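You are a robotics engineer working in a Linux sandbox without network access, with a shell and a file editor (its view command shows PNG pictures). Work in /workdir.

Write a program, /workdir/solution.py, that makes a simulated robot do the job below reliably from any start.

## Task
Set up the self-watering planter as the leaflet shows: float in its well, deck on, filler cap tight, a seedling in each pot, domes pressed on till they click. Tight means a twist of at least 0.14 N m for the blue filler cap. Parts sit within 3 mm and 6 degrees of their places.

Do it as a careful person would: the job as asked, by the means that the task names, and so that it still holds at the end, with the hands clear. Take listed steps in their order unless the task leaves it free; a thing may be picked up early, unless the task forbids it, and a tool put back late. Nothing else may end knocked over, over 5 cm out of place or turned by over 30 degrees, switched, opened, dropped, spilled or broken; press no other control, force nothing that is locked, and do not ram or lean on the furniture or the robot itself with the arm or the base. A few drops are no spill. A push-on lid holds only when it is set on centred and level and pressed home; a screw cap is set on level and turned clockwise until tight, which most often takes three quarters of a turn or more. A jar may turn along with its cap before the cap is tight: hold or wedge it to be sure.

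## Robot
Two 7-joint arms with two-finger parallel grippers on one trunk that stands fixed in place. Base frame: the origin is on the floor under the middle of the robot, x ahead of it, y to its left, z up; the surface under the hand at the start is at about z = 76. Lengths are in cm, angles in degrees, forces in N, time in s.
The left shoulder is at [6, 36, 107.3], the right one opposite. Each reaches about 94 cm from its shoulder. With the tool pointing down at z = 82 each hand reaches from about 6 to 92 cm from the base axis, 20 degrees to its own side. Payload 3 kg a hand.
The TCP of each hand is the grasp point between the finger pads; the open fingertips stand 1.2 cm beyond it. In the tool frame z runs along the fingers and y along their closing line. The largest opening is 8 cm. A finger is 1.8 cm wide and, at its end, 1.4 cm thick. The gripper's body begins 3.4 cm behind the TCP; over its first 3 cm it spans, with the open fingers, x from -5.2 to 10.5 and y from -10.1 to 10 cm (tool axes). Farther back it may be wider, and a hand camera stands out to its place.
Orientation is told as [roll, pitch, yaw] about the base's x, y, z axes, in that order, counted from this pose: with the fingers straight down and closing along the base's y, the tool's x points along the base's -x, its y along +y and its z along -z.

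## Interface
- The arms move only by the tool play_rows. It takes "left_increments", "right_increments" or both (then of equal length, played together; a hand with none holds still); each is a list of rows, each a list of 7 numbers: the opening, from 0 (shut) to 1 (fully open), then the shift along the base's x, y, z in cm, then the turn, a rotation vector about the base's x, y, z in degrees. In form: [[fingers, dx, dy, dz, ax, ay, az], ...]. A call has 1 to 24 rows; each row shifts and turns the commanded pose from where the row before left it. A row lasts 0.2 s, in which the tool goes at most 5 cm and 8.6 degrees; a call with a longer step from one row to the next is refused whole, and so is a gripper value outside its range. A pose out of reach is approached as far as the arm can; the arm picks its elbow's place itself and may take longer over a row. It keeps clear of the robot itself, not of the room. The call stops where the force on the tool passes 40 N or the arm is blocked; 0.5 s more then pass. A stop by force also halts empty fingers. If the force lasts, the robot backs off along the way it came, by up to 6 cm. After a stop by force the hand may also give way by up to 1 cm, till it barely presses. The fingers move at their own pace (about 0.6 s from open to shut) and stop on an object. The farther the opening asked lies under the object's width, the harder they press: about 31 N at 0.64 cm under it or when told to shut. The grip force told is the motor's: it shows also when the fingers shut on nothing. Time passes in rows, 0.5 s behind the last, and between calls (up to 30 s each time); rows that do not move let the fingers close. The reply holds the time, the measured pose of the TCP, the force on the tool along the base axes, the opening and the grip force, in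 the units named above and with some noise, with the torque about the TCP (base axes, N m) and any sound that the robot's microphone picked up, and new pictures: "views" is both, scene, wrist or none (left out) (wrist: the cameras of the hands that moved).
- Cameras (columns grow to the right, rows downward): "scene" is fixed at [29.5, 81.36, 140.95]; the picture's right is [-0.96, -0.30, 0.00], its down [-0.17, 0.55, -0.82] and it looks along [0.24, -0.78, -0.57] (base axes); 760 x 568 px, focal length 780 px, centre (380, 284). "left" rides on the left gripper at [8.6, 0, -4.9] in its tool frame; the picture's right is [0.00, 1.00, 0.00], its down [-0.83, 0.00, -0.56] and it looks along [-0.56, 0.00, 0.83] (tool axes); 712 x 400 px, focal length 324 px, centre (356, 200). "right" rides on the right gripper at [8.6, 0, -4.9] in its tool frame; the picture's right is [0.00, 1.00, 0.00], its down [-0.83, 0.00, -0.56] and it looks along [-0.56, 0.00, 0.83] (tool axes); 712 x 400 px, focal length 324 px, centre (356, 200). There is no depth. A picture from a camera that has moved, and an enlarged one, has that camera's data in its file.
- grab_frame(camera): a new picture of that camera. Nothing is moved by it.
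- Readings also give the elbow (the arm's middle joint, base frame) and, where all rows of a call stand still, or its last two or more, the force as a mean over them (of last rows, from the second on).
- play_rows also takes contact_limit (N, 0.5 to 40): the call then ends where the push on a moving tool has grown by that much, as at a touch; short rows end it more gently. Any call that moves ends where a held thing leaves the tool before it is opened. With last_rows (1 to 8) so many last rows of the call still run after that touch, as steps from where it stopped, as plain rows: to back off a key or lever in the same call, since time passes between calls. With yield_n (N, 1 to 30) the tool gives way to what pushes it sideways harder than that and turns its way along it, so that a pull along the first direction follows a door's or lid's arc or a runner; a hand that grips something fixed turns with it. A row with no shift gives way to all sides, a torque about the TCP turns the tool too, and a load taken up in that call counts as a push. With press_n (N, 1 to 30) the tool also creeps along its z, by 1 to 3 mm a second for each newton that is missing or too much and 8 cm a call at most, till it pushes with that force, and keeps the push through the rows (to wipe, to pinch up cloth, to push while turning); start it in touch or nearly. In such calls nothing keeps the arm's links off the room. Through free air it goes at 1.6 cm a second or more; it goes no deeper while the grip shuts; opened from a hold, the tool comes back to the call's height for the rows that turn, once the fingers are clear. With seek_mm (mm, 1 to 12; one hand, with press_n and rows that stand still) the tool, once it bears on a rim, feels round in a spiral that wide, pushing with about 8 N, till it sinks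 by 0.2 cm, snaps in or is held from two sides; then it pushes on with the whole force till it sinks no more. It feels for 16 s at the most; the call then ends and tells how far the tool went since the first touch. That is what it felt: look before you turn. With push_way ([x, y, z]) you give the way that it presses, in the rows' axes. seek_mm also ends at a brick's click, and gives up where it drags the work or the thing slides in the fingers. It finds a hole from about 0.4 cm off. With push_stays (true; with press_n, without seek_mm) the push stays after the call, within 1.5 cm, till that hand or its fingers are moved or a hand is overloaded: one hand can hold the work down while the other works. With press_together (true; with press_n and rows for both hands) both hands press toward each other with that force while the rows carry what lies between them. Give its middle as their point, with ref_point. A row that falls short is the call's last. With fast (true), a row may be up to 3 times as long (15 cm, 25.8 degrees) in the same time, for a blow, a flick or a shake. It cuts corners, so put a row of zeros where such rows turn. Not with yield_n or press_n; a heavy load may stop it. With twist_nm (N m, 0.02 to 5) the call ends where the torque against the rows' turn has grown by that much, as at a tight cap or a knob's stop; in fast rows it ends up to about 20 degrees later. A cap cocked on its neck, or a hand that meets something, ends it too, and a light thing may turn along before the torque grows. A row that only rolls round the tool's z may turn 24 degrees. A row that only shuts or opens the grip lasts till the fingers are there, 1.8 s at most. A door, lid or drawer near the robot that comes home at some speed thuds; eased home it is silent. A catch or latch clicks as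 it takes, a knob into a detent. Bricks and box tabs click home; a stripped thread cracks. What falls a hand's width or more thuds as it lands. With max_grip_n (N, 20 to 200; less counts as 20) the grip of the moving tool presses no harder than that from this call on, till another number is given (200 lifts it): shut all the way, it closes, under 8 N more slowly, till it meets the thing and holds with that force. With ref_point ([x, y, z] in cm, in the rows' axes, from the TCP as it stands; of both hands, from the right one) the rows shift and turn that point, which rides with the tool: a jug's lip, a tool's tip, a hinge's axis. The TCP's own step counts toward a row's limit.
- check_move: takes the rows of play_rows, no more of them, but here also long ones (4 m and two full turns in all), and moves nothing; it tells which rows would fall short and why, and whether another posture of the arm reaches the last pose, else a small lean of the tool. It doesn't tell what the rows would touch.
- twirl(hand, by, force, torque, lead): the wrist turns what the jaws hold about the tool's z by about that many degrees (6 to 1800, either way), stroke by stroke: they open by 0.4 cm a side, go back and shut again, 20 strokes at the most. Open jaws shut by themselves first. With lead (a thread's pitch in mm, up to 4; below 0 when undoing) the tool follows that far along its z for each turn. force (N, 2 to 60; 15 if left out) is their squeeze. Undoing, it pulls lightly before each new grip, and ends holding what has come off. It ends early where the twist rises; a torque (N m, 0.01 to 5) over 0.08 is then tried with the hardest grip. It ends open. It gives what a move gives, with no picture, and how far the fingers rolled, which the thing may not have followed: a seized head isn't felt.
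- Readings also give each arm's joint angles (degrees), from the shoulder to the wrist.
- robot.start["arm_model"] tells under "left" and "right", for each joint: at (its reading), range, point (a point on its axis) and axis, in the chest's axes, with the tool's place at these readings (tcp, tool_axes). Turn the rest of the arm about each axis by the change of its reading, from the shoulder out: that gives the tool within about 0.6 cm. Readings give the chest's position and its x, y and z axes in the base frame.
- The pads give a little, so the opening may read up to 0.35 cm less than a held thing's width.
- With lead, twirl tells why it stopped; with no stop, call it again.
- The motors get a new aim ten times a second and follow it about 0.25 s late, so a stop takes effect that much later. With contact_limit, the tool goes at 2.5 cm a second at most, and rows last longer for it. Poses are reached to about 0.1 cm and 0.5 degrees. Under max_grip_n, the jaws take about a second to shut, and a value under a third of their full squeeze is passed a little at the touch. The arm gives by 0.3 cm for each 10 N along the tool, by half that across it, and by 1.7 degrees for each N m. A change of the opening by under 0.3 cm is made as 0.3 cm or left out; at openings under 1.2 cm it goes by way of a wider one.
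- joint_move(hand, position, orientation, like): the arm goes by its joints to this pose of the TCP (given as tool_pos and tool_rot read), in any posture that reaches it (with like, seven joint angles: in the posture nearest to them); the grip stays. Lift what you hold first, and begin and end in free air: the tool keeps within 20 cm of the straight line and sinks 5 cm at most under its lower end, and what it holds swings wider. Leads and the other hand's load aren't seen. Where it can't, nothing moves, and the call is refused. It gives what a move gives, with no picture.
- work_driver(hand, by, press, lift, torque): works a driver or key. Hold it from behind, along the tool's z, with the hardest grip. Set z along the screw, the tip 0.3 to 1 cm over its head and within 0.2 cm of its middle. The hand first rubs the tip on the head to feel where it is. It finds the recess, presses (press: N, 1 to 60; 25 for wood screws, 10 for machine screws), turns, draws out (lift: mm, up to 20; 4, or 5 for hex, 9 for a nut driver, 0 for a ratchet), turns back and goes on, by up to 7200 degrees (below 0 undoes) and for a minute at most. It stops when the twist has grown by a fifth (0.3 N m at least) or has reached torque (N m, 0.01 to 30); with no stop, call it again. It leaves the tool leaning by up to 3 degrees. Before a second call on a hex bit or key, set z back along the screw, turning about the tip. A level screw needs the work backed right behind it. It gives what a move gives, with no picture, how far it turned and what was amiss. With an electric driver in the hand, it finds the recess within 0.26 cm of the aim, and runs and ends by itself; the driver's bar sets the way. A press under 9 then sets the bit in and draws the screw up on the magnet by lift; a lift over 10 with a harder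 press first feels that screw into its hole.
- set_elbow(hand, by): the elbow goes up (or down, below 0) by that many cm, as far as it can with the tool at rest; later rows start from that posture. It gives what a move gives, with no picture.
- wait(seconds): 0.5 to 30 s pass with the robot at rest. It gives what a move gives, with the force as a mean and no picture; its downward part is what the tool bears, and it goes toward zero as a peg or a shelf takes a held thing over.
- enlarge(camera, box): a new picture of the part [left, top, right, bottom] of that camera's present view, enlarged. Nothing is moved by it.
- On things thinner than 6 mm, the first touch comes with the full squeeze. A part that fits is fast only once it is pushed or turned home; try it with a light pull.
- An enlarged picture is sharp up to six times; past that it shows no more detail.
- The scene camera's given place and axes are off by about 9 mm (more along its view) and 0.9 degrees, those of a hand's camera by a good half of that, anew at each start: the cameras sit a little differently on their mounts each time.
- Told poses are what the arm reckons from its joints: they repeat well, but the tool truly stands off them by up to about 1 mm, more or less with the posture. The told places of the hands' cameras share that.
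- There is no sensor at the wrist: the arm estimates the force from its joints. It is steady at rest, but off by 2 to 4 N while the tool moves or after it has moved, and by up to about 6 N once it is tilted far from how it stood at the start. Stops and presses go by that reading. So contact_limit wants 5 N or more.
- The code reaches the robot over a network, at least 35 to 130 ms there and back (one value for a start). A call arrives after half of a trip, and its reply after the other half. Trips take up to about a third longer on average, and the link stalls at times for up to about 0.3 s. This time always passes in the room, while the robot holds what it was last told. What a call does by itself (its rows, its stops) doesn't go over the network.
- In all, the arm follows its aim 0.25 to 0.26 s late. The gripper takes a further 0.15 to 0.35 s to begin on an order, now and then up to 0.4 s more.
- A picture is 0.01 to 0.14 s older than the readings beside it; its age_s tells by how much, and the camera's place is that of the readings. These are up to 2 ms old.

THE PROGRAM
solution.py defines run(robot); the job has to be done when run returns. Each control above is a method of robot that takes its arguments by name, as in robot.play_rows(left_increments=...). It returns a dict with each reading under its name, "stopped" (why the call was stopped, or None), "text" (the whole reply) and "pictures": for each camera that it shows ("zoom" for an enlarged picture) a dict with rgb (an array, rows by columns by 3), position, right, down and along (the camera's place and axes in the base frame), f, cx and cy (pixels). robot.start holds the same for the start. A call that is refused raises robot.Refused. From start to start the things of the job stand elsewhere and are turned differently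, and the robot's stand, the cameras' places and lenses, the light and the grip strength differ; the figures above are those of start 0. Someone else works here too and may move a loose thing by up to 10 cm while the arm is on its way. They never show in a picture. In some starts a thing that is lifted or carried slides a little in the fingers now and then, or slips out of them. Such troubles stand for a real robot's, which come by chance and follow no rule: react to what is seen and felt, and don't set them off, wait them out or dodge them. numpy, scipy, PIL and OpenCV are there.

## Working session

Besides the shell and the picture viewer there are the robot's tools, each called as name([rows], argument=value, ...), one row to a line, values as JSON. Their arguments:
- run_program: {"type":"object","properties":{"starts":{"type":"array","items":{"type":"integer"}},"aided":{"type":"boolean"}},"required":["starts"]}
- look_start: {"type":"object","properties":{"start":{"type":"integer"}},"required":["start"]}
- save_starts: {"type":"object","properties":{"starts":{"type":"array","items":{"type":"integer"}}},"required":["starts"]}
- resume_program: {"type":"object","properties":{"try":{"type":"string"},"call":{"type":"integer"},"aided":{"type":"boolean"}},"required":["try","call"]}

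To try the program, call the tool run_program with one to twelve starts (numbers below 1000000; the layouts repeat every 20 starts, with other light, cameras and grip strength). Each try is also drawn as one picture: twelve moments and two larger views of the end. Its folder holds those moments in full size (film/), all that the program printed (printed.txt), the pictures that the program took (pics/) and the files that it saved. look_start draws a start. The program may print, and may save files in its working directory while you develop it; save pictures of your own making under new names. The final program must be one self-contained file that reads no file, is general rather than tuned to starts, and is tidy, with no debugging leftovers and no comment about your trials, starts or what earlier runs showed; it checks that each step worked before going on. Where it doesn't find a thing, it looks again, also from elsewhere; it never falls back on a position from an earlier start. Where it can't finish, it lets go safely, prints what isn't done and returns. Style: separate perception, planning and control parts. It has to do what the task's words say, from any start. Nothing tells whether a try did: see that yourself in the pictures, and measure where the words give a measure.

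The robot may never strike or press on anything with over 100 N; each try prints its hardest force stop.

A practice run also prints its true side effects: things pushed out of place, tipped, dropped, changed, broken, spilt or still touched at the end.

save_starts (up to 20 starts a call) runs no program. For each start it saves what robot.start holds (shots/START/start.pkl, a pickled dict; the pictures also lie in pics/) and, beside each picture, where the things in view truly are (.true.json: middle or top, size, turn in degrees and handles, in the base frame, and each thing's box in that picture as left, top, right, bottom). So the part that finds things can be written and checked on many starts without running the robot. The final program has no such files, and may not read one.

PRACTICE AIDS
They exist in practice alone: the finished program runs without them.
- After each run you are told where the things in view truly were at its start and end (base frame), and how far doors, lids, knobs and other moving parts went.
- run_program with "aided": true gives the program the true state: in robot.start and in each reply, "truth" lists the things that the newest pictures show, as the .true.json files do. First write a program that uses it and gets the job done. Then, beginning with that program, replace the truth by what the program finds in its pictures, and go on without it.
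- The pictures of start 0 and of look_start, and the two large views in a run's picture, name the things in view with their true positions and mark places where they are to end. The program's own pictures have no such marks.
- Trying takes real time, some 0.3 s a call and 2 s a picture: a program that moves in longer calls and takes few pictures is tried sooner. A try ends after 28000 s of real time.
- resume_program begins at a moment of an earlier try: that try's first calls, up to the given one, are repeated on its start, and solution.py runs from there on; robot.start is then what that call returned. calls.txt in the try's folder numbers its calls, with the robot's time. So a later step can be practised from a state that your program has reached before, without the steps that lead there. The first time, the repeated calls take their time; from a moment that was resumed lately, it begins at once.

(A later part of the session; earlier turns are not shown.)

```bash
cd /workdir && sed -n 40,200p src/00_geometry.py; cat src/20_views.py src/22_fit.py
```

```text
def turn(vector):
    """Rotation matrix (or matrices) of a rotation vector in degrees."""
    return Rotation.from_rotvec(np.array(vector, float), degrees=True).as_matrix()


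def turn_vector(matrix):
    return Rotation.from_matrix(matrix).as_rotvec(degrees=True)


def angle_between(a, b):
    return np.degrees(np.arccos(np.clip(np.sum(unit(a) * unit(b), axis=-1), -1, 1)))


def bearing(v):
    """The way that a vector points, seen from above."""
    return np.degrees(np.arctan2(v[..., 1], v[..., 0]))


def swing(a, b):
    """The shortest rotation vector that takes direction a to direction b."""
    axis = np.cross(a, b) + 1e-9 * EX
    return unit(axis) * angle_between(a, b)[..., None]


def tilted(tilt, way):
    """The rotation that tilts z by that much toward that bearing."""
    return turn(way * EZ) @ turn(tilt * EY)


def tool_rotation(yaw, lean=0.0):
    """Tool pointing down, turned by yaw; a positive lean lowers the camera's side."""
    return turn(yaw * EZ) @ turn(-lean * EY) @ TOOL_DOWN


def grid(*axes):
    return np.stack(np.meshgrid(*axes, indexing="ij"), axis=-1).reshape(-1, len(axes)).astype(float)


def span(half, step):
    """Evenly spaced values around zero."""
    n = int(round(half / step))
    return np.arange(-n, n + 1) * step


def box_distance(points, low, high):
    d = np.maximum(np.asarray(low, np.float32) - points, points - np.asarray(high, np.float32))
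    return norm(np.maximum(d, 0)) + np.minimum(d.max(axis=-1), 0)


class Pose:
    """A place p and a rotation R, whose columns are the frame's axes."""

    def __init__(self, p=(0, 0, 0), R=None):
        self.p = np.array(p, float)
        self.R = np.eye(3) if R is None else np.array(R, float)

    def __matmul__(self, other):
        return Pose(self.p + self.R @ other.p, self.R @ other.R)

    def inverse(self):
        return Pose(-self.R.T @ self.p, self.R.T)

    def rigid(self):
        """Rid of rounding errors, which would grow where poses are worked out of one another again and again."""
        return Pose(self.p, turn(turn_vector(self.R)))

    def to_world(self, points):
        return np.asarray(points) @ self.R.T + self.p

    def to_local(self, points):
        return (np.asarray(points) - self.p) @ self.R

    def shifted(self, by):
        return Pose(self.p + by, self.R)

    def along(self, distance):
        """Shifted along its own z."""
        return self.shifted(distance * self.axis)

    def aligned(self, axis):
        """Turned the shortest way till its z has that direction."""
        return Pose(self.p, turn(swing(self.axis, axis)) @ self.R)

    def off(self, other):
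        """The distance and the angle to another pose."""
        return norm(self.p - other.p), norm(turn_vector(self.R @ other.R.T))

    def at_height(self, z):
        return Pose([self.p[0], self.p[1], z], self.R)

    @property
    def axis(self):
        return self.R[:, 2]

    @property
    def tilt(self):
        return float(angle_between(self.axis, EZ))

    @property
    def yaw(self):
        return bearing(self.R[:, 0])


class Trouble(Exception):
    """A step went wrong in a way that a new look and a new try may mend."""


class Lost(Trouble):
    """A thing isn't where it was thought to be."""

    def __init__(self, thing, message):
        super().__init__(message)
        self.thing = thing


# ======================================================================================================
# Perception: pictures
# ======================================================================================================

FINGER = Shape("finger", (-1.3, -0.1, -0.9), (1.3, 1.9, 1.5))
FINGER_ROOT = Shape("finger", (-1.5, 0.0, -4.0), (1.5, 3.2, -0.5))

# Ranges of the measures in View.hues, which are logarithms: ratios of the channels, and the brightness.
COLOURS = {
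    "pale": dict(warm=(-0.4, 0.4), purple=(-0.2, 0.2), light=(4.6, 9)),
    "grey blue": dict(warm=(-0.3, -0.03), purple=(-0.17, 0.1), light=(4.2, 9)),
    "white": dict(warm=(-0.02, 0.35), purple=(-0.17, 0.15), light=(4.5, 9)),
    "wood": dict(warm=(0.45, 1.7), purple=(-0.45, -0.06), light=(4.1, 9)),
    "blue": dict(red=(-9, -0.14), blue=(0.14, 9)),
    "green": dict(red=(-9, -0.12), blue=(-0.55, -0.04), purple=(-9, -0.22)),
    "leaf": dict(red=(-9, -0.12), blue=(-9, -0.5)),
    "red": dict(red=(0.36, 9), crimson=(0.3, 9)),
    "clay": dict(red=(0.38, 1.0), purple=(0.0, 0.6), light=(3.2, 9)),
    "soil": dict(red=(0.0, 0.52), blue=(-0.55, 0.05), light=(0, 4.05)),
}
BOARD_COLOUR = np.array([5.06, 5.18, 5.22], np.float32)


def ramp(x, low, high):
    return np.clip((x - low) / (high - low), 0, 1)


class Camera:
    """What is learned about one hand's camera: how it truly sits on its mount, and its colour cast."""

    def __init__(self):
        self.mount = Pose()
        self.cast = np.zeros(3, np.float32)

    def balance(self, view):
        """Takes the cast from the work board, which is the bluest of the pale surfaces."""
        pale = view.colour("pale", 1) > 0.9
        if pale.sum() > 500:
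            logs = np.log(view.smooth(1)[pale] + 6)
            warm = logs[:, 0] - logs[:, 2]
            self.cast = np.median(logs[warm <= np.percentile(warm, 25)], axis=0) - BOARD_COLOUR
        view.maps.clear()


class View:
    """One picture of a hand's camera, and the measurements that are made in it."""

    DIRECTIONS = 8

    def __init__(self, camera, picture, tool, opening):
        axes = np.c_[picture["right"], picture["down"], picture["along"]]
        self.camera, self.tool = camera, tool
        self.told = Pose(picture["position"], Rotation.from_matrix(axes).as_matrix())
        self.f, self.centre = picture["f"], np.array([picture["cx"], picture["cy"]]) - 0.5
        self.rgb = np.asarray(picture["rgb"], np.uint8)[..., :3]
        self.size = np.array(self.rgb.shape[1::-1])
        self.fingers = [Thing(shape, tool @ Pose(side * opening / 2 * EY, np.diag([side, side, 1])))
                        for side in (1, -1) for shape in (FINGER, FINGER_ROOT)]
        self.maps = {}

    @property
    def eye(self):
        return self.remembered(self.camera.mount, lambda: self.told @ self.camera.mount)

    def pixels(self, seen):
        """Pixels of points that are given in the camera's frame."""
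        return self.f * seen[..., :2] / np.maximum(seen[..., 2:], 0.1) + self.centre

    def project(self, points):
        return self.pixels(self.eye.to_local(points))

    def scale(self, point):
        """Pixels to the centimetre at that point."""
        return self.f / max(self.eye.to_local(point)[2], 1.0)

    def shows(self, points, others=()):
        """Which points lie in the picture and are not covered by the fingers or by other things."""
        pixels, eye = self.project(points), self.eye.p
        shown = np.all((pixels > 3) & (pixels < self.size - 4), axis=-1)
        column, row = pixels[shown].astype(int).T
        by_fingers = not self.clear_of(self.fingers, 0)[row, column].all()
        for other in (*(self.fingers if by_fingers else ()), *others):
            if shown.any():
                shown[shown] = ~other.hides(points[shown], eye)
        return shown

    def outline(self, thing, others=()):
        """The thing's edge points that show, with their pixels and the edges' normals in the picture."""
        points, tangents = thing.outline(self.eye.p)
        shown = self.shows(points, [other for other in others if other is not thing])
        if thing.shape.round:
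            column, row = (self.project(points[shown]) / 4).astype(int).T
            shown[shown] = self.colour("leaf", 2)[row, column] < 0.15
        points, pixels = points[shown], self.project(points[shown])
        along = unit(self.project(points + 0.01 * tangents[shown]) - pixels)
        return points, pixels, np.c_[-along[:, 1], along[:, 0]]

    def remembered(self, key, make):
        if key not in self.maps:
            self.maps[key] = make()
        return self.maps[key]

    def smooth(self, level):
        """The picture, halved that many times."""
        if level == 0:
            return self.remembered(0, lambda: cv2.GaussianBlur(self.rgb.astype(np.float32), (0, 0), 0.7))
        return self.remembered(level, lambda: cv2.pyrDown(self.smooth(level - 1)))

    def edges_near(self, pixels, normals, reach):
        """How far along each normal the likeliest edge lies, within reach pixels, and whether there is one."""
        level = int(np.clip(np.log2(reach / 3), 0, 3))
        reach = reach / 2 ** level
        steps = span(reach + 1, 0.5)
        along = np.c_[normals[:, 1], -normals[:, 0]]
        taps = []
        for aside in (-1.5, 0, 1.5):
            at = np.float32(pixels[:, None] / 2 ** level + steps[:, None] * normals[:, None] + aside * along[:, None])
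            taps.append(cv2.remap(self.smooth(level), at, None, cv2.INTER_LINEAR, borderMode=cv2.BORDER_REPLICATE))
        colours = sum(taps) / 3
        slope = norm(colours[:, 2:] - colours[:, :-2])
        before, here, after = slope[:, :-2], slope[:, 1:-1], slope[:, 2:]
        contrast = here / (norm(colours[:, 2:-2]) + 20)
        straight = here > 0.6 * norm(taps[2] - taps[0])[:, 2:-2]
        peak = (here >= after) & (here > before) & (contrast > 0.02) & (here > np.clip(np.percentile(slope, 35), 1.2, 2.5)) & straight
        merit = peak * np.sqrt(contrast.clip(max=0.3)) * np.exp(-(steps[2:-2] / reach) ** 2)
        best = np.arange(len(pixels)), merit.argmax(axis=1)
        between = 0.25 * (before - after)[best] / np.minimum((before - 2 * here + after)[best], -1e-6)
        return (steps[2:-2][best[1]] + between) * 2 ** level, merit[best] > 0

    def edge_map(self, level):
        """For each pixel and direction, how near a clear edge of that direction lies (0 to 255)."""
        def make():
            picture = self.smooth(level)
            dx, dy = (cv2.Sobel(picture, -1, *order) / (norm(picture)[..., None] + 25) / 8 for order in ((1, 0), (0, 1)))
            strongest = np.argmax(dx ** 2 + dy ** 2, axis=2)[..., None]
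            dx, dy = (np.take_along_axis(d, strongest, 2)[..., 0] for d in (dx, dy))
            ridge = cv2.Canny(np.int16(dx * 1e4), np.int16(dy * 1e4), 100, 150, L2gradient=True) > 0
            power = dx ** 2 + dy ** 2
            clear, angle = ridge * power / (power + 0.025 ** 2), np.arctan2(dy, dx)
            layers = []
            for k in range(self.DIRECTIONS):
                layer = np.uint8(255 * clear * (4 * np.cos(2 * (angle - k * np.pi / self.DIRECTIONS)) - 2.5).clip(0, 1))
                wider = [np.uint8(share * cv2.dilate(layer, cv2.getStructuringElement(cv2.MORPH_ELLIPSE, (n, n))))
                         for n, share in ((3, 0.85), (5, 0.45))]
                layers.append(np.maximum.reduce([layer, *wider]))
            return np.stack(layers, axis=-1)
        return self.remembered(("edges", level), make)

    def cells(self, points, shifts, level):
        """Rows and columns, at that level, of the points under each of the shifts, and which lie in the picture."""
        eye = self.eye
        x, y, z = np.float32(eye.to_local(points)).T[:, None] + np.float32(shifts @ eye.R).T[..., None]
        near = np.float32(self.f / 2 ** level) / np.maximum(z, 1)
        row, column = ((c * near + np.float32(o / 2 ** level + 0.5)).astype(np.int32) for c, o in zip((y, x), self.centre[::-1]))
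        rows, columns = self.smooth(level).shape[:2]
        inside = (row >= 0) & (row < rows) & (column >= 0) & (column < columns)
        return row * inside, column * inside, inside

    def level_for(self, point, tolerance):
        return int(np.clip(np.rint(np.log2(tolerance * self.scale(point) / 1.5)), 0, 4))

    def edge_scores(self, thing, shifts, tolerance, others=(), most=90):
        """How well the thing's edges meet the picture's under each shift, and the number of points tried."""
        points, _, normals = self.outline(thing, others)
        every = len(points) // most + 1
        level = self.level_for(thing.middle, tolerance)
        direction = np.rint(np.arctan2(normals[::every, 1], normals[::every, 0]) / np.pi * self.DIRECTIONS).astype(int)
        row, column, inside = self.cells(points[::every], shifts, level)
        met = self.edge_map(level)[row, column, direction % self.DIRECTIONS] * inside
        return met.sum(axis=1) * (every / 255), len(points)

    def hues(self):
        unclipped = ramp(self.smooth(0).min(axis=2, keepdims=True), 240, 215)
        r, g, b = np.moveaxis(np.log(self.smooth(0) + 6) - self.camera.cast * unclipped, 2, 0)
        return dict(red=r - g, blue=b - g, warm=r - b, purple=r + b - 2 * g, crimson=r + 1.5 * b - 2.5 * g,
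                    light=g, whiteness=np.minimum(r, b))

    def colour(self, name, level, scale=8.0):
        """How much each pixel looks like that colour, from 0 to 1; a line is judged at scale pixels to the cm."""
        if name.startswith("not "):
            return 1 - self.colour(name[4:], level, scale)
        width = 2 * int(0.6 * 1.3 ** np.rint(np.log(scale) / np.log(1.3))) + 1 if name == "white line" else 0

        def pyramid():
            hues = self.hues()
            if width:
                ridge = cv2.morphologyEx(hues["whiteness"], cv2.MORPH_TOPHAT, np.ones((width, width), np.uint8))
                likeness = cv2.dilate(ramp(ridge, 0.08, 0.22) * ramp(abs(hues["warm"]), 0.6, 0.4), np.ones((3, 3)))
            else:
                margins = [np.minimum(hues[measure] - low, high - hues[measure]) / (0.15 if measure == "light" else 0.04)
                           for measure, (low, high) in COLOURS[name].items()]
                likeness = np.prod(ramp(np.array(margins), -1, 1), axis=0)
            levels = itertools.accumulate(range(3), lambda picture, _: cv2.pyrDown(picture), initial=likeness)
            return [np.uint8(255 * picture + 0.5) for picture in levels]
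        return self.remembered((name, width), pyramid)[level] * np.float32(1 / 255)

    def colour_scores(self, thing, shifts, tolerance):
        """For each of the thing's colour patches and each shift: the summed likeness, and the share in view."""
        level = max(self.level_for(thing.middle, tolerance) - 1, 0)
        scores = []
        for name, points in thing.shape.patches:
            row, column, inside = self.cells(thing.pose.to_world(points), shifts, level)
            inside &= self.clear_of(self.fingers, level)[row, column]
            likeness = self.colour(name, level, self.scale(thing.middle))[row, column]
            scores.append([(likeness * inside).mean(axis=1), inside.mean(axis=1)])
        return np.array(scores)

    def clear_of(self, things, level):
        """The pixels on which none of those things shows."""
        def make():
            mask = np.ones(self.smooth(level).shape[:2], np.uint8)
            for thing in things:
                seen = self.eye.to_local(thing.skin)
                corners = self.pixels(seen[seen[:, 2] > 1]) / 2 ** level
                if len(corners):
                    cv2.fillConvexPoly(mask, cv2.convexHull(np.int32(np.rint(corners))), 0)
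            return mask > 0
        return self.remembered((level, *(thing.pose for thing in things)), make)


# ======================================================================================================
# Perception: exact places, by fitting the models' edges to the pictures
# ======================================================================================================

class Belief:
    """Where a thing is expected before it is measured: spreads in cm and degrees along the given axes."""

    def __init__(self, pose, shift=1.0, tilt=10.0, axes=np.eye(3)):
        self.pose = pose
        self.weights = np.kron(np.eye(2), axes.T) / np.r_[np.ones(3) * shift, np.ones(3) * tilt][:, None]

    def error(self, pose):
        return np.r_[pose.p - self.pose.p, turn_vector(pose.R @ self.pose.R.T)]


class Fit:
    """Moves things, and cameras on their mounts, till the things' edges lie on those in the pictures."""

    VIEW_SPREAD = 0.04

    def __init__(self, things, views, others=(), beliefs=None, cameras=(), shifts=None):
        self.things, self.views, self.others, self.cameras = list(things), views, others, list(cameras)
        self.beliefs = beliefs or [Belief(thing.pose) for thing in things]
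        self.shifts = np.zeros((len(views), 3)) if shifts is None else np.array(shifts)
        self.first_shift = 6 * (len(self.things) + len(self.cameras))

    def run(self, *reaches):
        for reach in reaches:
            self.step(reach)
        return self

    def measurements(self, reach):
        """Edge offsets in pixels, their slopes by all unknowns, and how far they were sought."""
        for (i, thing), (j, view) in itertools.product(enumerate(self.things), enumerate(self.views)):
            points, _, normals = view.outline(thing, self.others)
            if len(points) < 5:
                continue
            eye, sought = view.eye, max(reach * view.scale(thing.middle), 1.5)
            seen = eye.to_local(points + self.shifts[j])
            offsets, found = view.edges_near(view.pixels(seen), normals, sought)
            slope = view.f / seen[:, 2:] * np.c_[normals, -np.sum(normals * seen[:, :2], axis=1) / seen[:, 2]]
            by_place = slope @ eye.R.T
            J = np.zeros((len(points), self.first_shift + self.shifts.size))
            J[:, 6 * i:6 * i + 6] = np.c_[by_place, np.radians(np.cross(points - thing.pose.p, by_place))]
            J[:, self.first_shift + 3 * j:][:, :3] = by_place
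            if view.camera in self.cameras:
                k = 6 * (len(self.things) + self.cameras.index(view.camera))
                J[:, k:k + 6] = -np.c_[slope, np.radians(np.cross(seen, slope))]
            yield offsets[found], J[found], np.full(found.sum(), sought)

    def step(self, reach):
        found = list(self.measurements(reach))
        if not found:
            return
        offsets, J, sought = (np.concatenate(part) for part in zip(*found))
        beliefs = self.beliefs + [Belief(Pose(), 0.7, 0.7)] * len(self.cameras)
        poses = [thing.pose for thing in self.things] + [camera.mount for camera in self.cameras]
        stiffness = block_diag(*(b.weights.T @ b.weights for b in beliefs), np.eye(self.shifts.size) / self.VIEW_SPREAD ** 2)
        error = np.concatenate([b.error(pose) for b, pose in zip(beliefs, poses)] + [self.shifts.ravel()])
        change = np.zeros(J.shape[1])
        for _ in range(4):
            weights = 1 / ((0.3 * sought) ** 2 + (offsets - J @ change) ** 2)
            weighted = J.T * weights
            change = np.linalg.solve(weighted @ J + stiffness, weighted @ offsets - stiffness @ error)
        changes = change[:self.first_shift].reshape(-1, 6)
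        for thing, by in zip(self.things, changes):
            thing.pose = Pose(thing.pose.p + by[:3], turn(by[3:]) @ thing.pose.R)
        for camera, by in zip(self.cameras, changes[len(self.things):]):
            camera.mount = camera.mount @ Pose(by[:3], turn(by[3:]))
        self.shifts += change[self.first_shift:].reshape(-1, 3)

    def support(self, within=0.06):
        """The share of the edge points in view that have an edge of the picture right beside them."""
        hits = total = 0
        for thing, (view, shift) in itertools.product(self.things, zip(self.views, self.shifts)):
            points, _, normals = view.outline(thing, self.others)
            if len(points):
                near = max(within * view.scale(thing.middle), 0.8)
                offsets, found = view.edges_near(view.project(points + shift), normals, 2 * near)
                hits, total = hits + np.sum(found & (abs(offsets) < near)), total + len(points)
        return hits / (total + 10)
```

```bash
cd /workdir && cat src/26_clutter.py src/40_kinematics.py; ./build.sh; awk 'length>120' solution.py | wc -l;  awk 'length>130' solution.py | wc -l; ./build.sh dev/hook.py
```

```text
# ======================================================================================================
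# Perception: things that are no part of the job
# ======================================================================================================

class Clutter:
    """The room that other things may take up: what the pictures don't show to be in front of a known surface."""

    CELL, LOW, SIZE = 1.5, np.array([33.0, -78.0, TABLE_Z + 1.0]), np.array([54, 105, 32])
    OVERHANG = 9.0

    def __init__(self):
        self.points = self.LOW + self.CELL * grid(*map(np.arange, self.SIZE))
        self.seen, self.bare = np.zeros((2, len(self.points)), np.float32)
        self.explained = np.zeros(len(self.points), bool)
        self.distances, self.open_table = np.full(self.SIZE, 99.0), np.zeros(self.SIZE[:2], bool)

    def add(self, view, known):
        large = [thing for thing in known if not thing.shape.round]
        backdrop = np.maximum.reduce([view.colour(name, 1) for name in ("pale", "green")]) * ~view.clear_of(large, 1)
        bare = cv2.erode(np.uint8(backdrop + view.colour("wood", 1) > 0.4), np.ones((5, 5), np.uint8))
        row, column, inside = (a[0] for a in view.cells(self.points, np.zeros((1, 3)), 1))
        inside &= view.clear_of(view.fingers + [thing for thing in known if thing.shape.round], 1)[row, column]
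        for thing in large:
            behind = inside & ~view.clear_of([thing], 1)[row, column]
            inside[behind] = ~thing.hides(self.points[behind], view.eye.p)
        self.seen += inside
        self.bare += inside * bare[row, column]

    def conclude(self, known):
        """Keeps the suspect room that is joined to the table or was often seen.

        The unseen room above it counts too, though less, and some way beside that, as a tall thing may overhang.
        """
        for thing in known:
            points = self.points if thing.shape is LEAFLET else self.points * [1, 1, 0] + thing.middle * EZ
            self.explained |= thing.distance(points) < (0.5 if thing.shape is BOARD else 2.2)
        seen, bare, explained = (a.reshape(self.SIZE) for a in (self.seen, self.bare, self.explained))
        unrefuted = bare < 0.05 * seen + 0.1
        labels = ndimage.label(unrefuted & (seen > 4) & ~explained, np.ones((3, 3, 3)))[0]
        often = np.flatnonzero(np.bincount(labels[seen > 8]) > 3)
        taken = np.isin(labels, [*labels[..., 0].flat, *often]) & (labels > 0)
        above = np.logical_or.accumulate(ndimage.binary_opening(taken, np.ones((2, 2, 1))), axis=2)
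        above = ndimage.distance_transform_edt(~above, (self.CELL, self.CELL, 99)) <= self.OVERHANG
        unseen = self.distances_to(ndimage.binary_opening(unrefuted & (seen <= 4), np.ones((3, 3, 3))) & above)
        self.open_table = (bare[..., 0] > 0.6 * seen[..., 0]) & (seen[..., 0] > 1)
        self.distances = np.minimum(self.distances_to(taken), np.maximum(unseen, unseen / 2) + 1.5)

    def distances_to(self, room):
        if not room.any():
            return np.full(self.SIZE, 99.0)
        return self.CELL * (ndimage.distance_transform_edt(~room) - ndimage.distance_transform_edt(room) + room)

    def cells(self, points):
        return tuple(np.moveaxis(np.rint((points - self.LOW) / self.CELL).astype(int).clip(0, self.SIZE - 1), -1, 0))

    def distance(self, points):
        return np.maximum(self.distances[self.cells(points)], self.LOW[0] - points[..., 0])

    def is_open(self, points):
        """Whether the table was seen to be bare at those points."""
        return self.open_table[self.cells(points)[:2]] & (points[..., 0] > self.LOW[0])


# ======================================================================================================
# Planning: the arm's reach
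# ======================================================================================================

# Balls on the tool's axis (z, radius), and in the bent forearm (back from the wrist, inward, radius).
WRIST_BALLS = np.array([(-12, 4.8), (-16, 4.8), (-20, 4.8), (-25, 4.8)])
FOREARM_BALLS = np.array([(0, -1, 5.5), (0, 7, 5.2), (7, 9, 4.2), (13, 8, 4.5), (19, 4.5, 5.5), (26, 0, 6), (33, 0, 6.5)])
BALL_RADII = np.r_[WRIST_BALLS[:, -1], FOREARM_BALLS[:, -1]]
# The same, and balls around the hand and from the shoulder to the elbow.
BULK_RADII = np.r_[BALL_RADII, 9, 12, 9, 7, 7]


class Kinematics:
    """One arm's joints, from the model that the robot tells. Works on many poses at once."""

    def __init__(self, hand, start):
        model = start["arm_model"][hand]
        chest = Pose(start["chest position"], np.array(start["chest axes"]).T)
        self.side = SIDE[hand]
        self.rest = np.array(model["at"])
        self.limits = np.array(model["range"])
        self.points = chest.to_world(model["point"])
        self.axes = unit(np.array(model["axis"]) @ chest.R.T)
        self.tool = chest @ Pose(model["tcp"], Rotation.from_matrix(np.array(model["tool_axes"]).T).as_matrix())

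    def forward(self, q):
        """TCP places and rotations, and the joints' points and axes, for joint angles (n, 7)."""
        R, t = np.tile(np.eye(3), (len(q), 1, 1)), np.zeros((len(q), 3))
        points, axes = [], []
        for j in range(7):
            points.append(R @ self.points[j] + t)
            axes.append(R @ self.axes[j])
            R = R @ turn((q[:, j:j + 1] - self.rest[j]) * self.axes[j])
            t = points[-1] - R @ self.points[j]
        return R @ self.tool.p + t, R @ self.tool.R, np.stack(points, 1), np.stack(axes, 1)

    def balls(self, q):
        """The centres of the balls that fill the wrist and the forearm, for joint angles (n, 7)."""
        p, R, points, axes = self.forward(q)
        wrist = p[:, None] + WRIST_BALLS[:, :1] * R[:, None, :, 2]
        forearm = points[:, 5:6] + self.side * (FOREARM_BALLS[:, :1] * axes[:, 4:5] - FOREARM_BALLS[:, 1:2] * axes[:, 5:6])
        return np.concatenate([wrist, forearm], axis=1)

    def bulk(self, q):
        """The centres of the balls that hold the whole arm."""
        p, R, points, _ = self.forward(q)
        upper_arm = np.linspace(points[:, 1], points[:, 3], 4, axis=1)
        return np.concatenate([self.balls(q), (p - 7 * R[..., 2])[:, None], upper_arm], axis=1)

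    def coordinates(self, p, R):
        """Tool poses as rows of place, swing from straight down, and yaw counted within the wrist's range."""
        lean = swing(-EZ, R[..., 2])
        level = turn(-lean) @ R
        yaw = bearing(-level[..., 0])
        middle = bearing(p - self.points[0]) + self.side * self.limits[6].mean()
        return np.concatenate([p, lean, (middle + wrap(yaw - middle))[..., None]], axis=-1)

    @staticmethod
    def poses(coordinates):
        return coordinates[..., :3], turn(coordinates[..., 3:6]) @ turn(coordinates[..., 6:] * EZ) @ TOOL_DOWN

    def solve(self, p, R):
        """Joint angles for tool poses, followed from the rest posture, and the degrees left to the nearest limit."""
        q = np.tile(self.rest, (len(p), 1))
        first, last = self.coordinates(self.tool.p, self.tool.R), self.coordinates(p, R)
        for share in np.r_[np.linspace(0, 1, 15)[1:], np.ones(5)]:
            aim_p, aim_R = self.poses(first + share * (last - first))
            now_p, now_R, points, axes = self.forward(q)
            miss = np.c_[(aim_p - now_p) / 30, np.radians(turn_vector(aim_R @ now_R.transpose(0, 2, 1)))]
            J = np.concatenate([np.cross(axes, now_p[:, None] - points) / 30, axes], axis=2)
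            step = J @ np.linalg.solve(J.transpose(0, 2, 1) @ J + 2e-3 * np.eye(6), miss[..., None])
            q = q + np.degrees(np.clip(step[..., 0], -0.6, 0.6))
        room = np.minimum(q - self.limits[:, 0], self.limits[:, 1] - q).min(axis=1)
        room = np.minimum.reduce([room, q[:, 3] - 38, 125 - abs(q[:, 4]), q[:, 5] + 5])
        return q, np.where(norm(miss) < 0.01, room, -90.0)

    def joints(self, pose):
        return self.solve(pose.p[None], pose.R[None])[0][0]

    def reaches(self, pose, room=4.0):
        return self.solve(pose.p[None], pose.R[None])[1][0] > room

    def halfway(self, a, b):
        return Pose(*self.poses((self.coordinates(a.p, a.R) + self.coordinates(b.p, b.R)) / 2))

    def between(self, a, b, step, turn_step, eased=False):
        """The tool poses after a, up to b, no farther apart than the given steps; eased, they start and end slowly."""
        first, last = self.coordinates(a.p, a.R), self.coordinates(b.p, b.R)
        change = last - first
        turning = norm([norm(change[3:6]), change[6]]) * (1 + 0.3 * (norm(change[3:6]) > 5))
        for n in itertools.count(1):
            sizes = np.minimum(0.3 * np.minimum(np.arange(1, n + 1), np.arange(n, 0, -1)), 1) if eased else np.ones(n)
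            if sizes.sum() >= max(norm(change[:3]) / step, turning / turn_step):
                shares = np.cumsum(sizes) / sizes.sum()
                return [Pose(p, R) for p, R in zip(*self.poses(first + shares[:, None] * change))]


33
9
```

run_program(starts=[76,77,78,81,84,85,92,93], aided=true)

```text
start 76: the program ran to its end; ended at 1278 s after 750 calls; force stops 0; side effects: none; picture: runs/034_start76/film.png
truly, at the start (base frame, cm): white planter trough middle [60.8, 2.8, 79.9], turned -127.0 degrees; cork float middle [83.6, -27.0, 78.8], turned -9.0 degrees; green planter deck middle [77.3, 5.0, 79.3], turned -90.0 degrees; small clay pot middle [65.9, 38.0, 78.0], turned 4.0 degrees; basil seedling plug middle [56.4, 24.0, 77.6], turned -112.0 degrees; small clay pot middle [72.7, 27.8, 79.1], turned -86.0 degrees; basil seedling plug middle [69.6, 21.2, 80.4], turned 0.0 degrees; small clay pot middle [77.1, 38.7, 78.0], turned 1.0 degrees; basil seedling plug middle [78.7, 24.0, 80.4], turned -90.0 degrees; clear dome middle [54.7, -21.5, 78.3], turned 165.0 degrees; clear dome middle [78.1, -17.6, 79.4], turned -115.0 degrees; clear dome middle [86.5, -16.4, 78.3], turned 99.0 degrees; blue filler cap middle [67.0, -13.8, 77.8], turned -90.0 degrees; coffee pot middle [72.0, -36.3, 80.5], turned 90.0 degrees; potting work board middle [71.5, 5.0, 77.1], turned -90.0 degrees; planter leaflet middle [91.4, 25.6, 89.3], turned -90.0 degrees
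truly, at the end (base frame, cm): white planter trough middle [66.3, 3.9, 80.0], turned -92.0 degrees; green planter deck middle [66.2, 3.8, 83.4], turned -92.0 degrees; small clay pot middle [66.3, 6.2, 81.9], turned 97.0 degrees; basil seedling plug middle [65.9, -0.1, 83.6], turned 22.0 degrees; small clay pot middle [66.5, 12.7, 81.9], turned -86.0 degrees; basil seedling plug middle [66.2, 6.1, 83.6], turned 15.0 degrees; small clay pot middle [66.0, -0.1, 81.9], turned 148.0 degrees; basil seedling plug middle [66.5, 12.7, 83.6], turned -90.0 degrees; clear dome middle [50.8, -29.7, 78.3], turned 140.0 degrees; clear dome middle [66.5, 12.7, 86.3], turned -131.0 degrees; clear dome middle [66.3, 6.2, 86.3], turned 128.0 degrees; blue filler cap middle [65.8, -6.6, 84.1], turned -165.0 degrees; potting work board middle [71.5, 5.0, 77.1], turned -90.0 degrees; soda stand head middle [98.0, -3.0, 114.5], slid to 0.0 (shut 0.0, open 15.0); soda siphon stand gas button middle [98.0, -3.0, 117.0], slid to -0.0 (shut 0.0, open 0.6); planter leaflet middle [91.4, 25.6, 89.3], turned -90.0 degrees
truly, parts that move: soda stand head slides from 0 (shut) to 150 (open) mm: 0 at the start, 0 to 0 on the way, 0 at the end; coffee mill crank turns from 0 (shut) to 360 (open) degrees: 0 at the start, 0 to 0 on the way, 0 at the end; lighter trigger slides from 0 (shut) to 3 (open) mm: -0 at the start, -0 to -0 on the way, -0 at the end; soda siphon stand gas button slides from 0 (shut) to 6 (open) mm: -0 at the start, -0 to -0 on the way, -0 at the end
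334 To put pot 3 in: the pot slipped out of the fingers.
463 To put seedling 3 in: the seedling slipped out of the fingers.
532 To put seedling 3 in: the seedling does not sit as it should.
686 To press dome 3 on: the dome slipped out of the fingers.
701 To press dome 3 on: the dome is no longer as it was seen.
728 To press dome 3 on: the dome is no longer as it was seen.
741 To press dome 3 on: the dome is no longer as it was seen.
750 To press dome 3 on: no dome can be grasped.
dev abort
calls 750 pictures 175 sim 1278 real 1861 cpu 154

start 77: the program ran to its end; ended at 922 s after 556 calls; force stops 0; side effects: none; picture: runs/034_start77/film.png
truly, at the start (base frame, cm): white planter trough middle [51.3, 0.0, 80.0], turned -90.0 degrees; cork float middle [73.6, -2.7, 78.8], turned 111.0 degrees; green planter deck middle [62.3, 0.0, 79.3], turned -90.0 degrees; small clay pot middle [43.2, 30.7, 78.0], turned 70.0 degrees; basil seedling plug middle [50.5, 19.9, 80.4], turned -96.0 degrees; small clay pot middle [56.8, 28.4, 79.1], turned 33.0 degrees; basil seedling plug middle [56.5, 19.0, 80.4], turned -90.0 degrees; small clay pot middle [63.7, 26.2, 79.1], turned -90.0 degrees; basil seedling plug middle [63.7, 19.0, 80.4], turned -90.0 degrees; clear dome middle [49.3, -26.2, 79.4], turned -90.0 degrees; clear dome middle [66.4, -32.5, 78.3], turned -177.0 degrees; clear dome middle [68.5, -21.2, 78.9], turned -132.0 degrees; blue filler cap middle [59.3, -26.5, 77.8], turned 101.0 degrees; planter leaflet middle [76.4, 20.6, 89.3], turned -90.0 degrees; coffee pot middle [57.0, -41.3, 80.5], turned 90.0 degrees; potting work board middle [56.5, 0.0, 77.1], turned -90.0 degrees
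truly, at the end (base frame, cm): white planter trough middle [51.5, -0.1, 80.0], turned -90.0 degrees; green planter deck middle [51.5, -0.1, 83.4], turned -90.0 degrees; small clay pot middle [51.4, -4.1, 81.9], turned 23.0 degrees; basil seedling plug middle [51.5, 2.1, 83.6], turned -97.0 degrees; small clay pot middle [51.4, 8.7, 81.9], turned 93.0 degrees; basil seedling plug middle [51.3, 8.7, 83.6], turned -91.0 degrees; small clay pot middle [51.5, 2.2, 81.9], turned -120.0 degrees; basil seedling plug middle [51.3, -4.1, 83.6], turned -105.0 degrees; clear dome middle [51.4, 8.7, 86.3], turned -76.0 degrees; clear dome middle [51.5, 2.2, 86.3], turned -101.0 degrees; clear dome middle [51.4, -4.1, 86.3], turned -70.0 degrees; blue filler cap middle [51.4, -10.5, 84.1], turned 100.0 degrees; coffee pot middle [57.0, -41.3, 80.5], turned 90.0 degrees; candle lighter middle [51.3, 64.1, 77.2], turned -100.0 degrees; candle snuffer middle [57.7, 61.3, 78.2], turned -92.0 degrees; music box lid middle [56.8, -78.0, 84.0], turned to -0.0 degrees (shut 0.0, open 100.0)
truly, parts that move: soda stand head slides from 0 (shut) to 150 (open) mm: 0 at the start, 0 to 0 on the way, 0 at the end; coffee mill crank turns from 0 (shut) to 360 (open) degrees: 0 at the start, 0 to 0 on the way, 0 at the end; lighter trigger slides from 0 (shut) to 3 (open) mm: -0 at the start, -0 to -0 on the way, -0 at the end; music box lid turns from 0 (shut) to 100 (open) degrees: -0 at the start, -0 to -0 on the way, -0 at the end
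309 To put pot 3 in: the pot slipped out of the fingers.
467 To press dome 2 on: the dome is no longer as it was seen.
556 The planter is set up.
calls 556 pictures 133 sim 922 real 1551 cpu 101

start 78: the program ran to its end; ended at 866 s after 516 calls; force stops 0; side effects: none; picture: runs/034_start78/film.png
truly, at the start (base frame, cm): white planter trough middle [66.3, 0.0, 80.0], turned -90.0 degrees; cork float middle [83.2, -31.1, 78.8], turned 111.0 degrees; green planter deck middle [77.3, 0.0, 79.3], turned -90.0 degrees; small clay pot middle [63.8, 29.6, 79.1], turned -168.0 degrees; basil seedling plug middle [56.9, 21.9, 77.6], turned -89.0 degrees; small clay pot middle [72.8, 25.9, 79.1], turned -92.0 degrees; basil seedling plug middle [71.5, 19.0, 80.4], turned -90.0 degrees; small clay pot middle [78.7, 26.2, 79.1], turned -90.0 degrees; basil seedling plug middle [78.7, 19.0, 80.4], turned -90.0 degrees; clear dome middle [65.1, -21.0, 79.4], turned -5.0 degrees; clear dome middle [74.0, -19.7, 79.4], turned 94.0 degrees; clear dome middle [83.3, -23.9, 79.0], turned -148.0 degrees; blue filler cap middle [86.0, -17.8, 76.7], turned 176.0 degrees; potting work board middle [71.5, 0.0, 77.1], turned -90.0 degrees; soda stand head middle [98.0, -8.0, 114.5], slid to 0.0 (shut 0.0, open 15.0)
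truly, at the end (base frame, cm): white planter trough middle [66.6, 0.0, 80.0], turned -90.0 degrees; green planter deck middle [66.5, 0.0, 83.4], turned -90.0 degrees; small clay pot middle [66.5, 8.8, 81.9], turned -168.0 degrees; basil seedling plug middle [66.5, -4.1, 83.6], turned 134.0 degrees; small clay pot middle [66.5, 2.4, 81.9], turned -91.0 degrees; basil seedling plug middle [66.5, 2.4, 83.6], turned -105.0 degrees; small clay pot middle [66.5, -4.1, 81.9], turned -46.0 degrees; basil seedling plug middle [66.4, 8.8, 83.6], turned -90.0 degrees; clear dome middle [66.5, 8.8, 86.3], turned -36.0 degrees; clear dome middle [66.5, 2.4, 86.3], turned 19.0 degrees; clear dome middle [66.5, -4.1, 86.3], turned -89.0 degrees; blue filler cap middle [66.5, -10.4, 84.1], turned -153.0 degrees; lighter trigger middle [66.6, 65.5, 78.8], slid to -0.0 (shut 0.0, open 0.3)
truly, parts that move: soda stand head slides from 0 (shut) to 150 (open) mm: 0 at the start, 0 to 0 on the way, 0 at the end; lighter trigger slides from 0 (shut) to 3 (open) mm: -0 at the start, -0 to -0 on the way, -0 at the end; coffee mill crank turns from 0 (shut) to 360 (open) degrees: 0 at the start, 0 to 0 on the way, 0 at the end
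516 The planter is set up.
calls 516 pictures 119 sim 866 real 1444 cpu 93

start 81: the program ran to its end; ended at 818 s after 494 calls; force stops 0; side effects: none; picture: runs/034_start81/film.png
truly, at the start (base frame, cm): white planter trough middle [51.3, -10.0, 80.0], turned -90.0 degrees; cork float middle [72.0, -14.1, 78.8], turned 16.0 degrees; green planter deck middle [62.3, -10.0, 79.3], turned -90.0 degrees; small clay pot middle [47.6, 16.7, 79.1], turned -144.0 degrees; basil seedling plug middle [49.3, 9.0, 80.4], turned -90.0 degrees; small clay pot middle [56.0, 19.7, 79.1], turned -81.0 degrees; basil seedling plug middle [54.7, 9.3, 80.4], turned 149.0 degrees; small clay pot middle [63.7, 16.2, 79.1], turned -90.0 degrees; basil seedling plug middle [63.7, 9.0, 80.4], turned -90.0 degrees; clear dome middle [44.8, -29.5, 79.0], turned -100.0 degrees; clear dome middle [70.2, -33.4, 78.3], turned -105.0 degrees; clear dome middle [60.2, -35.4, 79.4], turned -23.0 degrees; blue filler cap middle [53.4, -36.4, 77.8], turned 23.0 degrees; coffee pot middle [57.0, -51.3, 80.5], turned 90.0 degrees; potting work board middle [56.5, -10.0, 77.1], turned -90.0 degrees; soda bottle middle [82.0, -31.0, 85.7], turned 90.0 degrees
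truly, at the end (base frame, cm): white planter trough middle [51.4, -10.0, 80.0], turned -90.0 degrees; green planter deck middle [51.4, -10.1, 83.4], turned -90.0 degrees; small clay pot middle [51.4, -1.3, 81.9], turned -128.0 degrees; basil seedling plug middle [51.2, -13.9, 83.6], turned -95.0 degrees; small clay pot middle [51.5, -7.7, 81.9], turned -66.0 degrees; basil seedling plug middle [51.4, -7.8, 83.6], turned 164.0 degrees; small clay pot middle [51.3, -14.0, 81.9], turned -135.0 degrees; basil seedling plug middle [51.3, -1.3, 83.6], turned -90.0 degrees; clear dome middle [51.5, -7.7, 86.3], turned -161.0 degrees; clear dome middle [51.3, -14.0, 86.3], turned -75.0 degrees; clear dome middle [51.4, -1.3, 86.3], turned -23.0 degrees; blue filler cap middle [51.3, -20.4, 84.1], turned 22.0 degrees; lighter trigger middle [51.5, 55.6, 78.8], slid to -0.0 (shut 0.0, open 0.3); candle lighter middle [51.3, 54.1, 77.2], turned -100.0 degrees; coffee pot middle [57.0, -51.3, 80.5], turned 90.0 degrees; candle snuffer middle [57.7, 51.3, 78.2], turned -92.0 degrees
truly, parts that move: lighter trigger slides from 0 (shut) to 3 (open) mm: -0 at the start, -0 to -0 on the way, -0 at the end; soda stand head slides from 0 (shut) to 150 (open) mm: 0 at the start, 0 to 0 on the way, 0 at the end; coffee mill crank turns from 0 (shut) to 360 (open) degrees: 0 at the start, 0 to 0 on the way, 0 at the end
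494 The planter is set up.
calls 494 pictures 114 sim 818 real 1347 cpu 92

start 84: the program ran to its end; ended at 1303 s after 770 calls; force stops 0; side effects: none; picture: runs/034_start84/film.png
truly, at the start (base frame, cm): white planter trough middle [52.4, 0.7, 80.0], turned 90.0 degrees; cork float middle [62.6, -29.9, 79.9], turned -48.0 degrees; green planter deck middle [67.3, 0.0, 79.3], turned -90.0 degrees; small clay pot middle [51.7, 33.7, 78.0], turned -156.0 degrees; basil seedling plug middle [45.7, 23.5, 77.6], turned 68.0 degrees; small clay pot middle [58.7, 34.3, 78.0], turned -4.0 degrees; basil seedling plug middle [63.3, 16.6, 80.4], turned 178.0 degrees; small clay pot middle [68.7, 26.2, 79.1], turned -90.0 degrees; basil seedling plug middle [61.5, 24.9, 80.4], turned -11.0 degrees; clear dome middle [49.6, -27.3, 79.0], turned 34.0 degrees; clear dome middle [76.0, -30.5, 78.3], turned -135.0 degrees; clear dome middle [75.8, -12.6, 78.3], turned 56.0 degrees; blue filler cap middle [72.1, -20.1, 77.6], turned 126.0 degrees; planter leaflet middle [81.4, 20.6, 89.3], turned -90.0 degrees; soda stand head middle [88.0, -8.0, 114.5], slid to 0.0 (shut 0.0, open 15.0); coffee pot middle [62.0, -41.3, 80.5], turned 90.0 degrees
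truly, at the end (base frame, cm): white planter trough middle [55.0, 0.7, 80.0], turned 90.0 degrees; green planter deck middle [55.1, 0.7, 83.4], turned 90.0 degrees; small clay pot middle [55.2, -1.7, 81.9], turned 128.0 degrees; basil seedling plug middle [55.1, 4.7, 83.6], turned 135.0 degrees; small clay pot middle [55.2, 4.7, 81.9], turned 40.0 degrees; basil seedling plug middle [54.9, -8.2, 83.6], turned 178.0 degrees; small clay pot middle [55.0, -8.2, 81.9], turned -90.0 degrees; basil seedling plug middle [55.2, -1.8, 83.6], turned -5.0 degrees; clear dome middle [55.0, -8.2, 86.3], turned 34.0 degrees; clear dome middle [55.2, 4.7, 86.3], turned 118.0 degrees; clear dome middle [55.2, -1.7, 86.3], turned 10.0 degrees; blue filler cap middle [55.2, 11.1, 84.1], turned 152.0 degrees; lighter trigger middle [56.5, 65.6, 78.8], slid to -0.0 (shut 0.0, open 0.3); candle lighter middle [56.3, 64.1, 77.2], turned -100.0 degrees; coffee pot middle [62.0, -41.3, 80.5], turned 90.0 degrees; candle snuffer middle [62.7, 61.3, 78.2], turned -92.0 degrees
truly, parts that move: soda stand head slides from 0 (shut) to 150 (open) mm: 0 at the start, 0 to 0 on the way, 0 at the end; lighter trigger slides from 0 (shut) to 3 (open) mm: -0 at the start, -0 to -0 on the way, -0 at the end; soda siphon stand gas button slides from 0 (shut) to 6 (open) mm: -0 at the start, -0 to -0 on the way, -0 at the end; coffee mill crank turns from 0 (shut) to 360 (open) degrees: 0 at the start, 0 to 0 on the way, 0 at the end; music box lid turns from 0 (shut) to 100 (open) degrees: -0 at the start, -0 to -0 on the way, -0 at the end
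117 To stand the trough firmly: the trough slipped out of the fingers.
289 To screw the filler cap tight: the filler cap does not sit as it should.
552 To put seedling 1 in: the seedling does not sit as it should.
770 The planter is set up.
calls 770 pictures 166 sim 1303 real 2001 cpu 137

start 85: the program ran to its end; ended at 836 s after 507 calls; force stops 0; side effects: none; picture: runs/034_start85/film.png
truly, at the start (base frame, cm): white planter trough middle [61.3, 10.0, 80.0], turned -90.0 degrees; cork float middle [80.6, -6.2, 78.8], turned 119.0 degrees; green planter deck middle [72.3, 10.0, 79.3], turned -90.0 degrees; small clay pot middle [52.7, 31.7, 78.0], turned -82.0 degrees; basil seedling plug middle [60.4, 26.6, 80.4], turned -96.0 degrees; small clay pot middle [66.5, 36.2, 79.1], turned -90.0 degrees; basil seedling plug middle [66.9, 30.6, 80.4], turned 11.0 degrees; small clay pot middle [73.7, 36.2, 79.1], turned -90.0 degrees; basil seedling plug middle [73.7, 29.0, 80.4], turned -90.0 degrees; clear dome middle [54.7, -20.6, 78.9], turned -110.0 degrees; clear dome middle [67.0, -12.1, 79.4], turned -10.0 degrees; clear dome middle [73.4, -6.8, 79.4], turned -85.0 degrees; blue filler cap middle [78.5, 2.0, 76.7], turned 92.0 degrees; soda stand head middle [93.0, 2.0, 114.5], slid to 0.0 (shut 0.0, open 15.0); soda bottle middle [92.0, -11.0, 85.7], turned 90.0 degrees; potting work board middle [66.5, 10.0, 77.1], turned -90.0 degrees
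truly, at the end (base frame, cm): white planter trough middle [61.4, 9.9, 80.0], turned -90.0 degrees; green planter deck middle [61.3, 9.9, 83.4], turned -90.0 degrees; small clay pot middle [61.3, 5.9, 81.9], turned -153.0 degrees; basil seedling plug middle [61.2, 6.0, 83.6], turned -61.0 degrees; small clay pot middle [61.2, 18.6, 81.9], turned -47.0 degrees; basil seedling plug middle [61.2, 12.3, 83.6], turned -4.0 degrees; small clay pot middle [61.2, 12.3, 81.9], turned -128.0 degrees; basil seedling plug middle [61.1, 18.6, 83.6], turned -97.0 degrees; clear dome middle [61.2, 12.3, 86.3], turned -158.0 degrees; clear dome middle [61.3, 5.9, 86.3], turned 36.0 degrees; clear dome middle [61.2, 18.6, 86.3], turned -101.0 degrees; blue filler cap middle [61.3, -0.5, 84.1], turned -117.0 degrees; music box lid middle [66.8, -68.0, 84.0], turned to -0.0 degrees (shut 0.0, open 100.0)
truly, parts that move: soda stand head slides from 0 (shut) to 150 (open) mm: 0 at the start, 0 to 0 on the way, 0 at the end; lighter trigger slides from 0 (shut) to 3 (open) mm: -0 at the start, -0 to -0 on the way, -0 at the end; music box lid turns from 0 (shut) to 100 (open) degrees: -0 at the start, -0 to -0 on the way, -0 at the end; coffee mill crank turns from 0 (shut) to 360 (open) degrees: 0 at the start, 0 to 0 on the way, 0 at the end; soda siphon stand gas button slides from 0 (shut) to 6 (open) mm: -0 at the start, -0 to -0 on the way, -0 at the end
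507 The planter is set up.
calls 507 pictures 119 sim 836 real 1436 cpu 84

start 92: the program ran to its end; ended at 882 s after 570 calls; force stops 0; side effects: none; picture: runs/034_start92/film.png
truly, at the start (base frame, cm): white planter trough middle [63.1, 4.9, 80.0], turned -107.0 degrees; cork float middle [79.9, -27.0, 78.8], turned 103.0 degrees; green planter deck middle [77.3, 5.0, 79.3], turned -90.0 degrees; small clay pot middle [62.5, 32.5, 79.1], turned -124.0 degrees; basil seedling plug middle [64.3, 24.0, 80.4], turned -90.0 degrees; small clay pot middle [74.0, 38.9, 78.0], turned -18.0 degrees; basil seedling plug middle [71.5, 24.0, 80.4], turned -90.0 degrees; small clay pot middle [78.7, 31.2, 79.1], turned -90.0 degrees; basil seedling plug middle [76.9, 21.8, 80.4], turned -3.0 degrees; clear dome middle [61.8, -16.9, 79.4], turned -46.0 degrees; clear dome middle [87.7, -24.0, 78.3], turned 133.0 degrees; clear dome middle [84.9, -14.5, 78.3], turned -29.0 degrees; blue filler cap middle [70.6, -13.5, 77.8], turned 55.0 degrees; potting work board middle [71.5, 5.0, 77.1], turned -90.0 degrees; coffee pot middle [72.0, -36.3, 80.5], turned 90.0 degrees; soda bottle middle [97.0, -16.0, 85.7], turned 90.0 degrees
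truly, at the end (base frame, cm): white planter trough middle [65.2, 4.9, 80.0], turned -93.0 degrees; green planter deck middle [65.1, 4.9, 83.4], turned -93.0 degrees; small clay pot middle [65.5, 13.7, 81.9], turned -109.0 degrees; basil seedling plug middle [65.2, 7.2, 83.6], turned -90.0 degrees; small clay pot middle [65.0, 0.9, 81.9], turned 26.0 degrees; basil seedling plug middle [65.5, 13.6, 83.6], turned -90.0 degrees; small clay pot middle [65.2, 7.3, 81.9], turned -117.0 degrees; basil seedling plug middle [65.0, 0.8, 83.6], turned -19.0 degrees; clear dome middle [65.5, 13.7, 86.3], turned -62.0 degrees; clear dome middle [65.0, 0.9, 86.3], turned 173.0 degrees; clear dome middle [65.2, 7.3, 86.3], turned 2.0 degrees; blue filler cap middle [64.7, -5.5, 84.1], turned 55.0 degrees
truly, parts that move: soda stand head slides from 0 (shut) to 150 (open) mm: 0 at the start, 0 to 0 on the way, 0 at the end; coffee mill crank turns from 0 (shut) to 360 (open) degrees: 0 at the start, 0 to 0 on the way, 0 at the end; lighter trigger slides from 0 (shut) to 3 (open) mm: -0 at the start, -0 to -0 on the way, -0 at the end
281 To put pot 2 in: the pot slipped out of the fingers.
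570 The planter is set up.
calls 570 pictures 134 sim 882 real 1379 cpu 89

start 93: the program ran to its end; ended at 929 s after 573 calls; force stops 0; side effects: none; picture: runs/034_start93/film.png
truly, at the start (base frame, cm): white planter trough middle [53.6, -12.0, 80.0], turned -93.0 degrees; cork float middle [78.6, -34.3, 78.8], turned -114.0 degrees; green planter deck middle [67.3, -10.0, 79.3], turned -90.0 degrees; small clay pot middle [47.3, 16.0, 78.0], turned 89.0 degrees; basil seedling plug middle [46.5, 3.9, 77.6], turned -80.0 degrees; small clay pot middle [62.1, 19.3, 79.1], turned 71.0 degrees; basil seedling plug middle [62.1, 10.4, 80.4], turned 46.0 degrees; small clay pot middle [68.7, 16.2, 79.1], turned -90.0 degrees; basil seedling plug middle [68.7, 9.0, 80.4], turned -90.0 degrees; clear dome middle [51.6, -37.3, 79.4], turned -145.0 degrees; clear dome middle [77.1, -39.9, 78.3], turned 11.0 degrees; clear dome middle [65.0, -36.9, 79.4], turned 172.0 degrees; blue filler cap middle [74.1, -22.0, 76.7], turned 97.0 degrees; coffee pot middle [62.0, -51.3, 80.5], turned 90.0 degrees; planter leaflet middle [81.4, 10.6, 89.3], turned -90.0 degrees; soda bottle middle [87.0, -31.0, 85.7], turned 90.0 degrees
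truly, at the end (base frame, cm): white planter trough middle [55.6, -12.0, 80.0], turned -93.0 degrees; green planter deck middle [55.6, -12.1, 83.4], turned -93.0 degrees; small clay pot middle [55.3, -16.1, 81.9], turned 7.0 degrees; basil seedling plug middle [55.2, -16.1, 83.6], turned 58.0 degrees; small clay pot middle [56.0, -3.2, 81.9], turned 101.0 degrees; basil seedling plug middle [55.7, -9.6, 83.6], turned 47.0 degrees; small clay pot middle [55.7, -9.6, 81.9], turned -59.0 degrees; basil seedling plug middle [56.0, -3.3, 83.6], turned -90.0 degrees; clear dome middle [56.0, -3.2, 86.3], turned -130.0 degrees; clear dome middle [55.3, -16.1, 86.3], turned 103.0 degrees; clear dome middle [55.7, -9.6, 86.3], turned -67.0 degrees; blue filler cap middle [55.0, -22.4, 84.1], turned 100.0 degrees; candle lighter middle [56.3, 54.1, 77.2], turned -100.0 degrees; coffee pot middle [62.0, -51.3, 80.5], turned 90.0 degrees; candle snuffer middle [62.7, 51.3, 78.2], turned -92.0 degrees
truly, parts that move: lighter trigger slides from 0 (shut) to 3 (open) mm: -0 at the start, -0 to -0 on the way, -0 at the end; soda siphon stand gas button slides from 0 (shut) to 6 (open) mm: -0 at the start, -0 to -0 on the way, -0 at the end; soda stand head slides from 0 (shut) to 150 (open) mm: 0 at the start, 0 to 0 on the way, 0 at the end; coffee mill crank turns from 0 (shut) to 360 (open) degrees: 0 at the start, 0 to 0 on the way, 0 at the end
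573 The planter is set up.
calls 573 pictures 129 sim 930 real 1559 cpu 95
```

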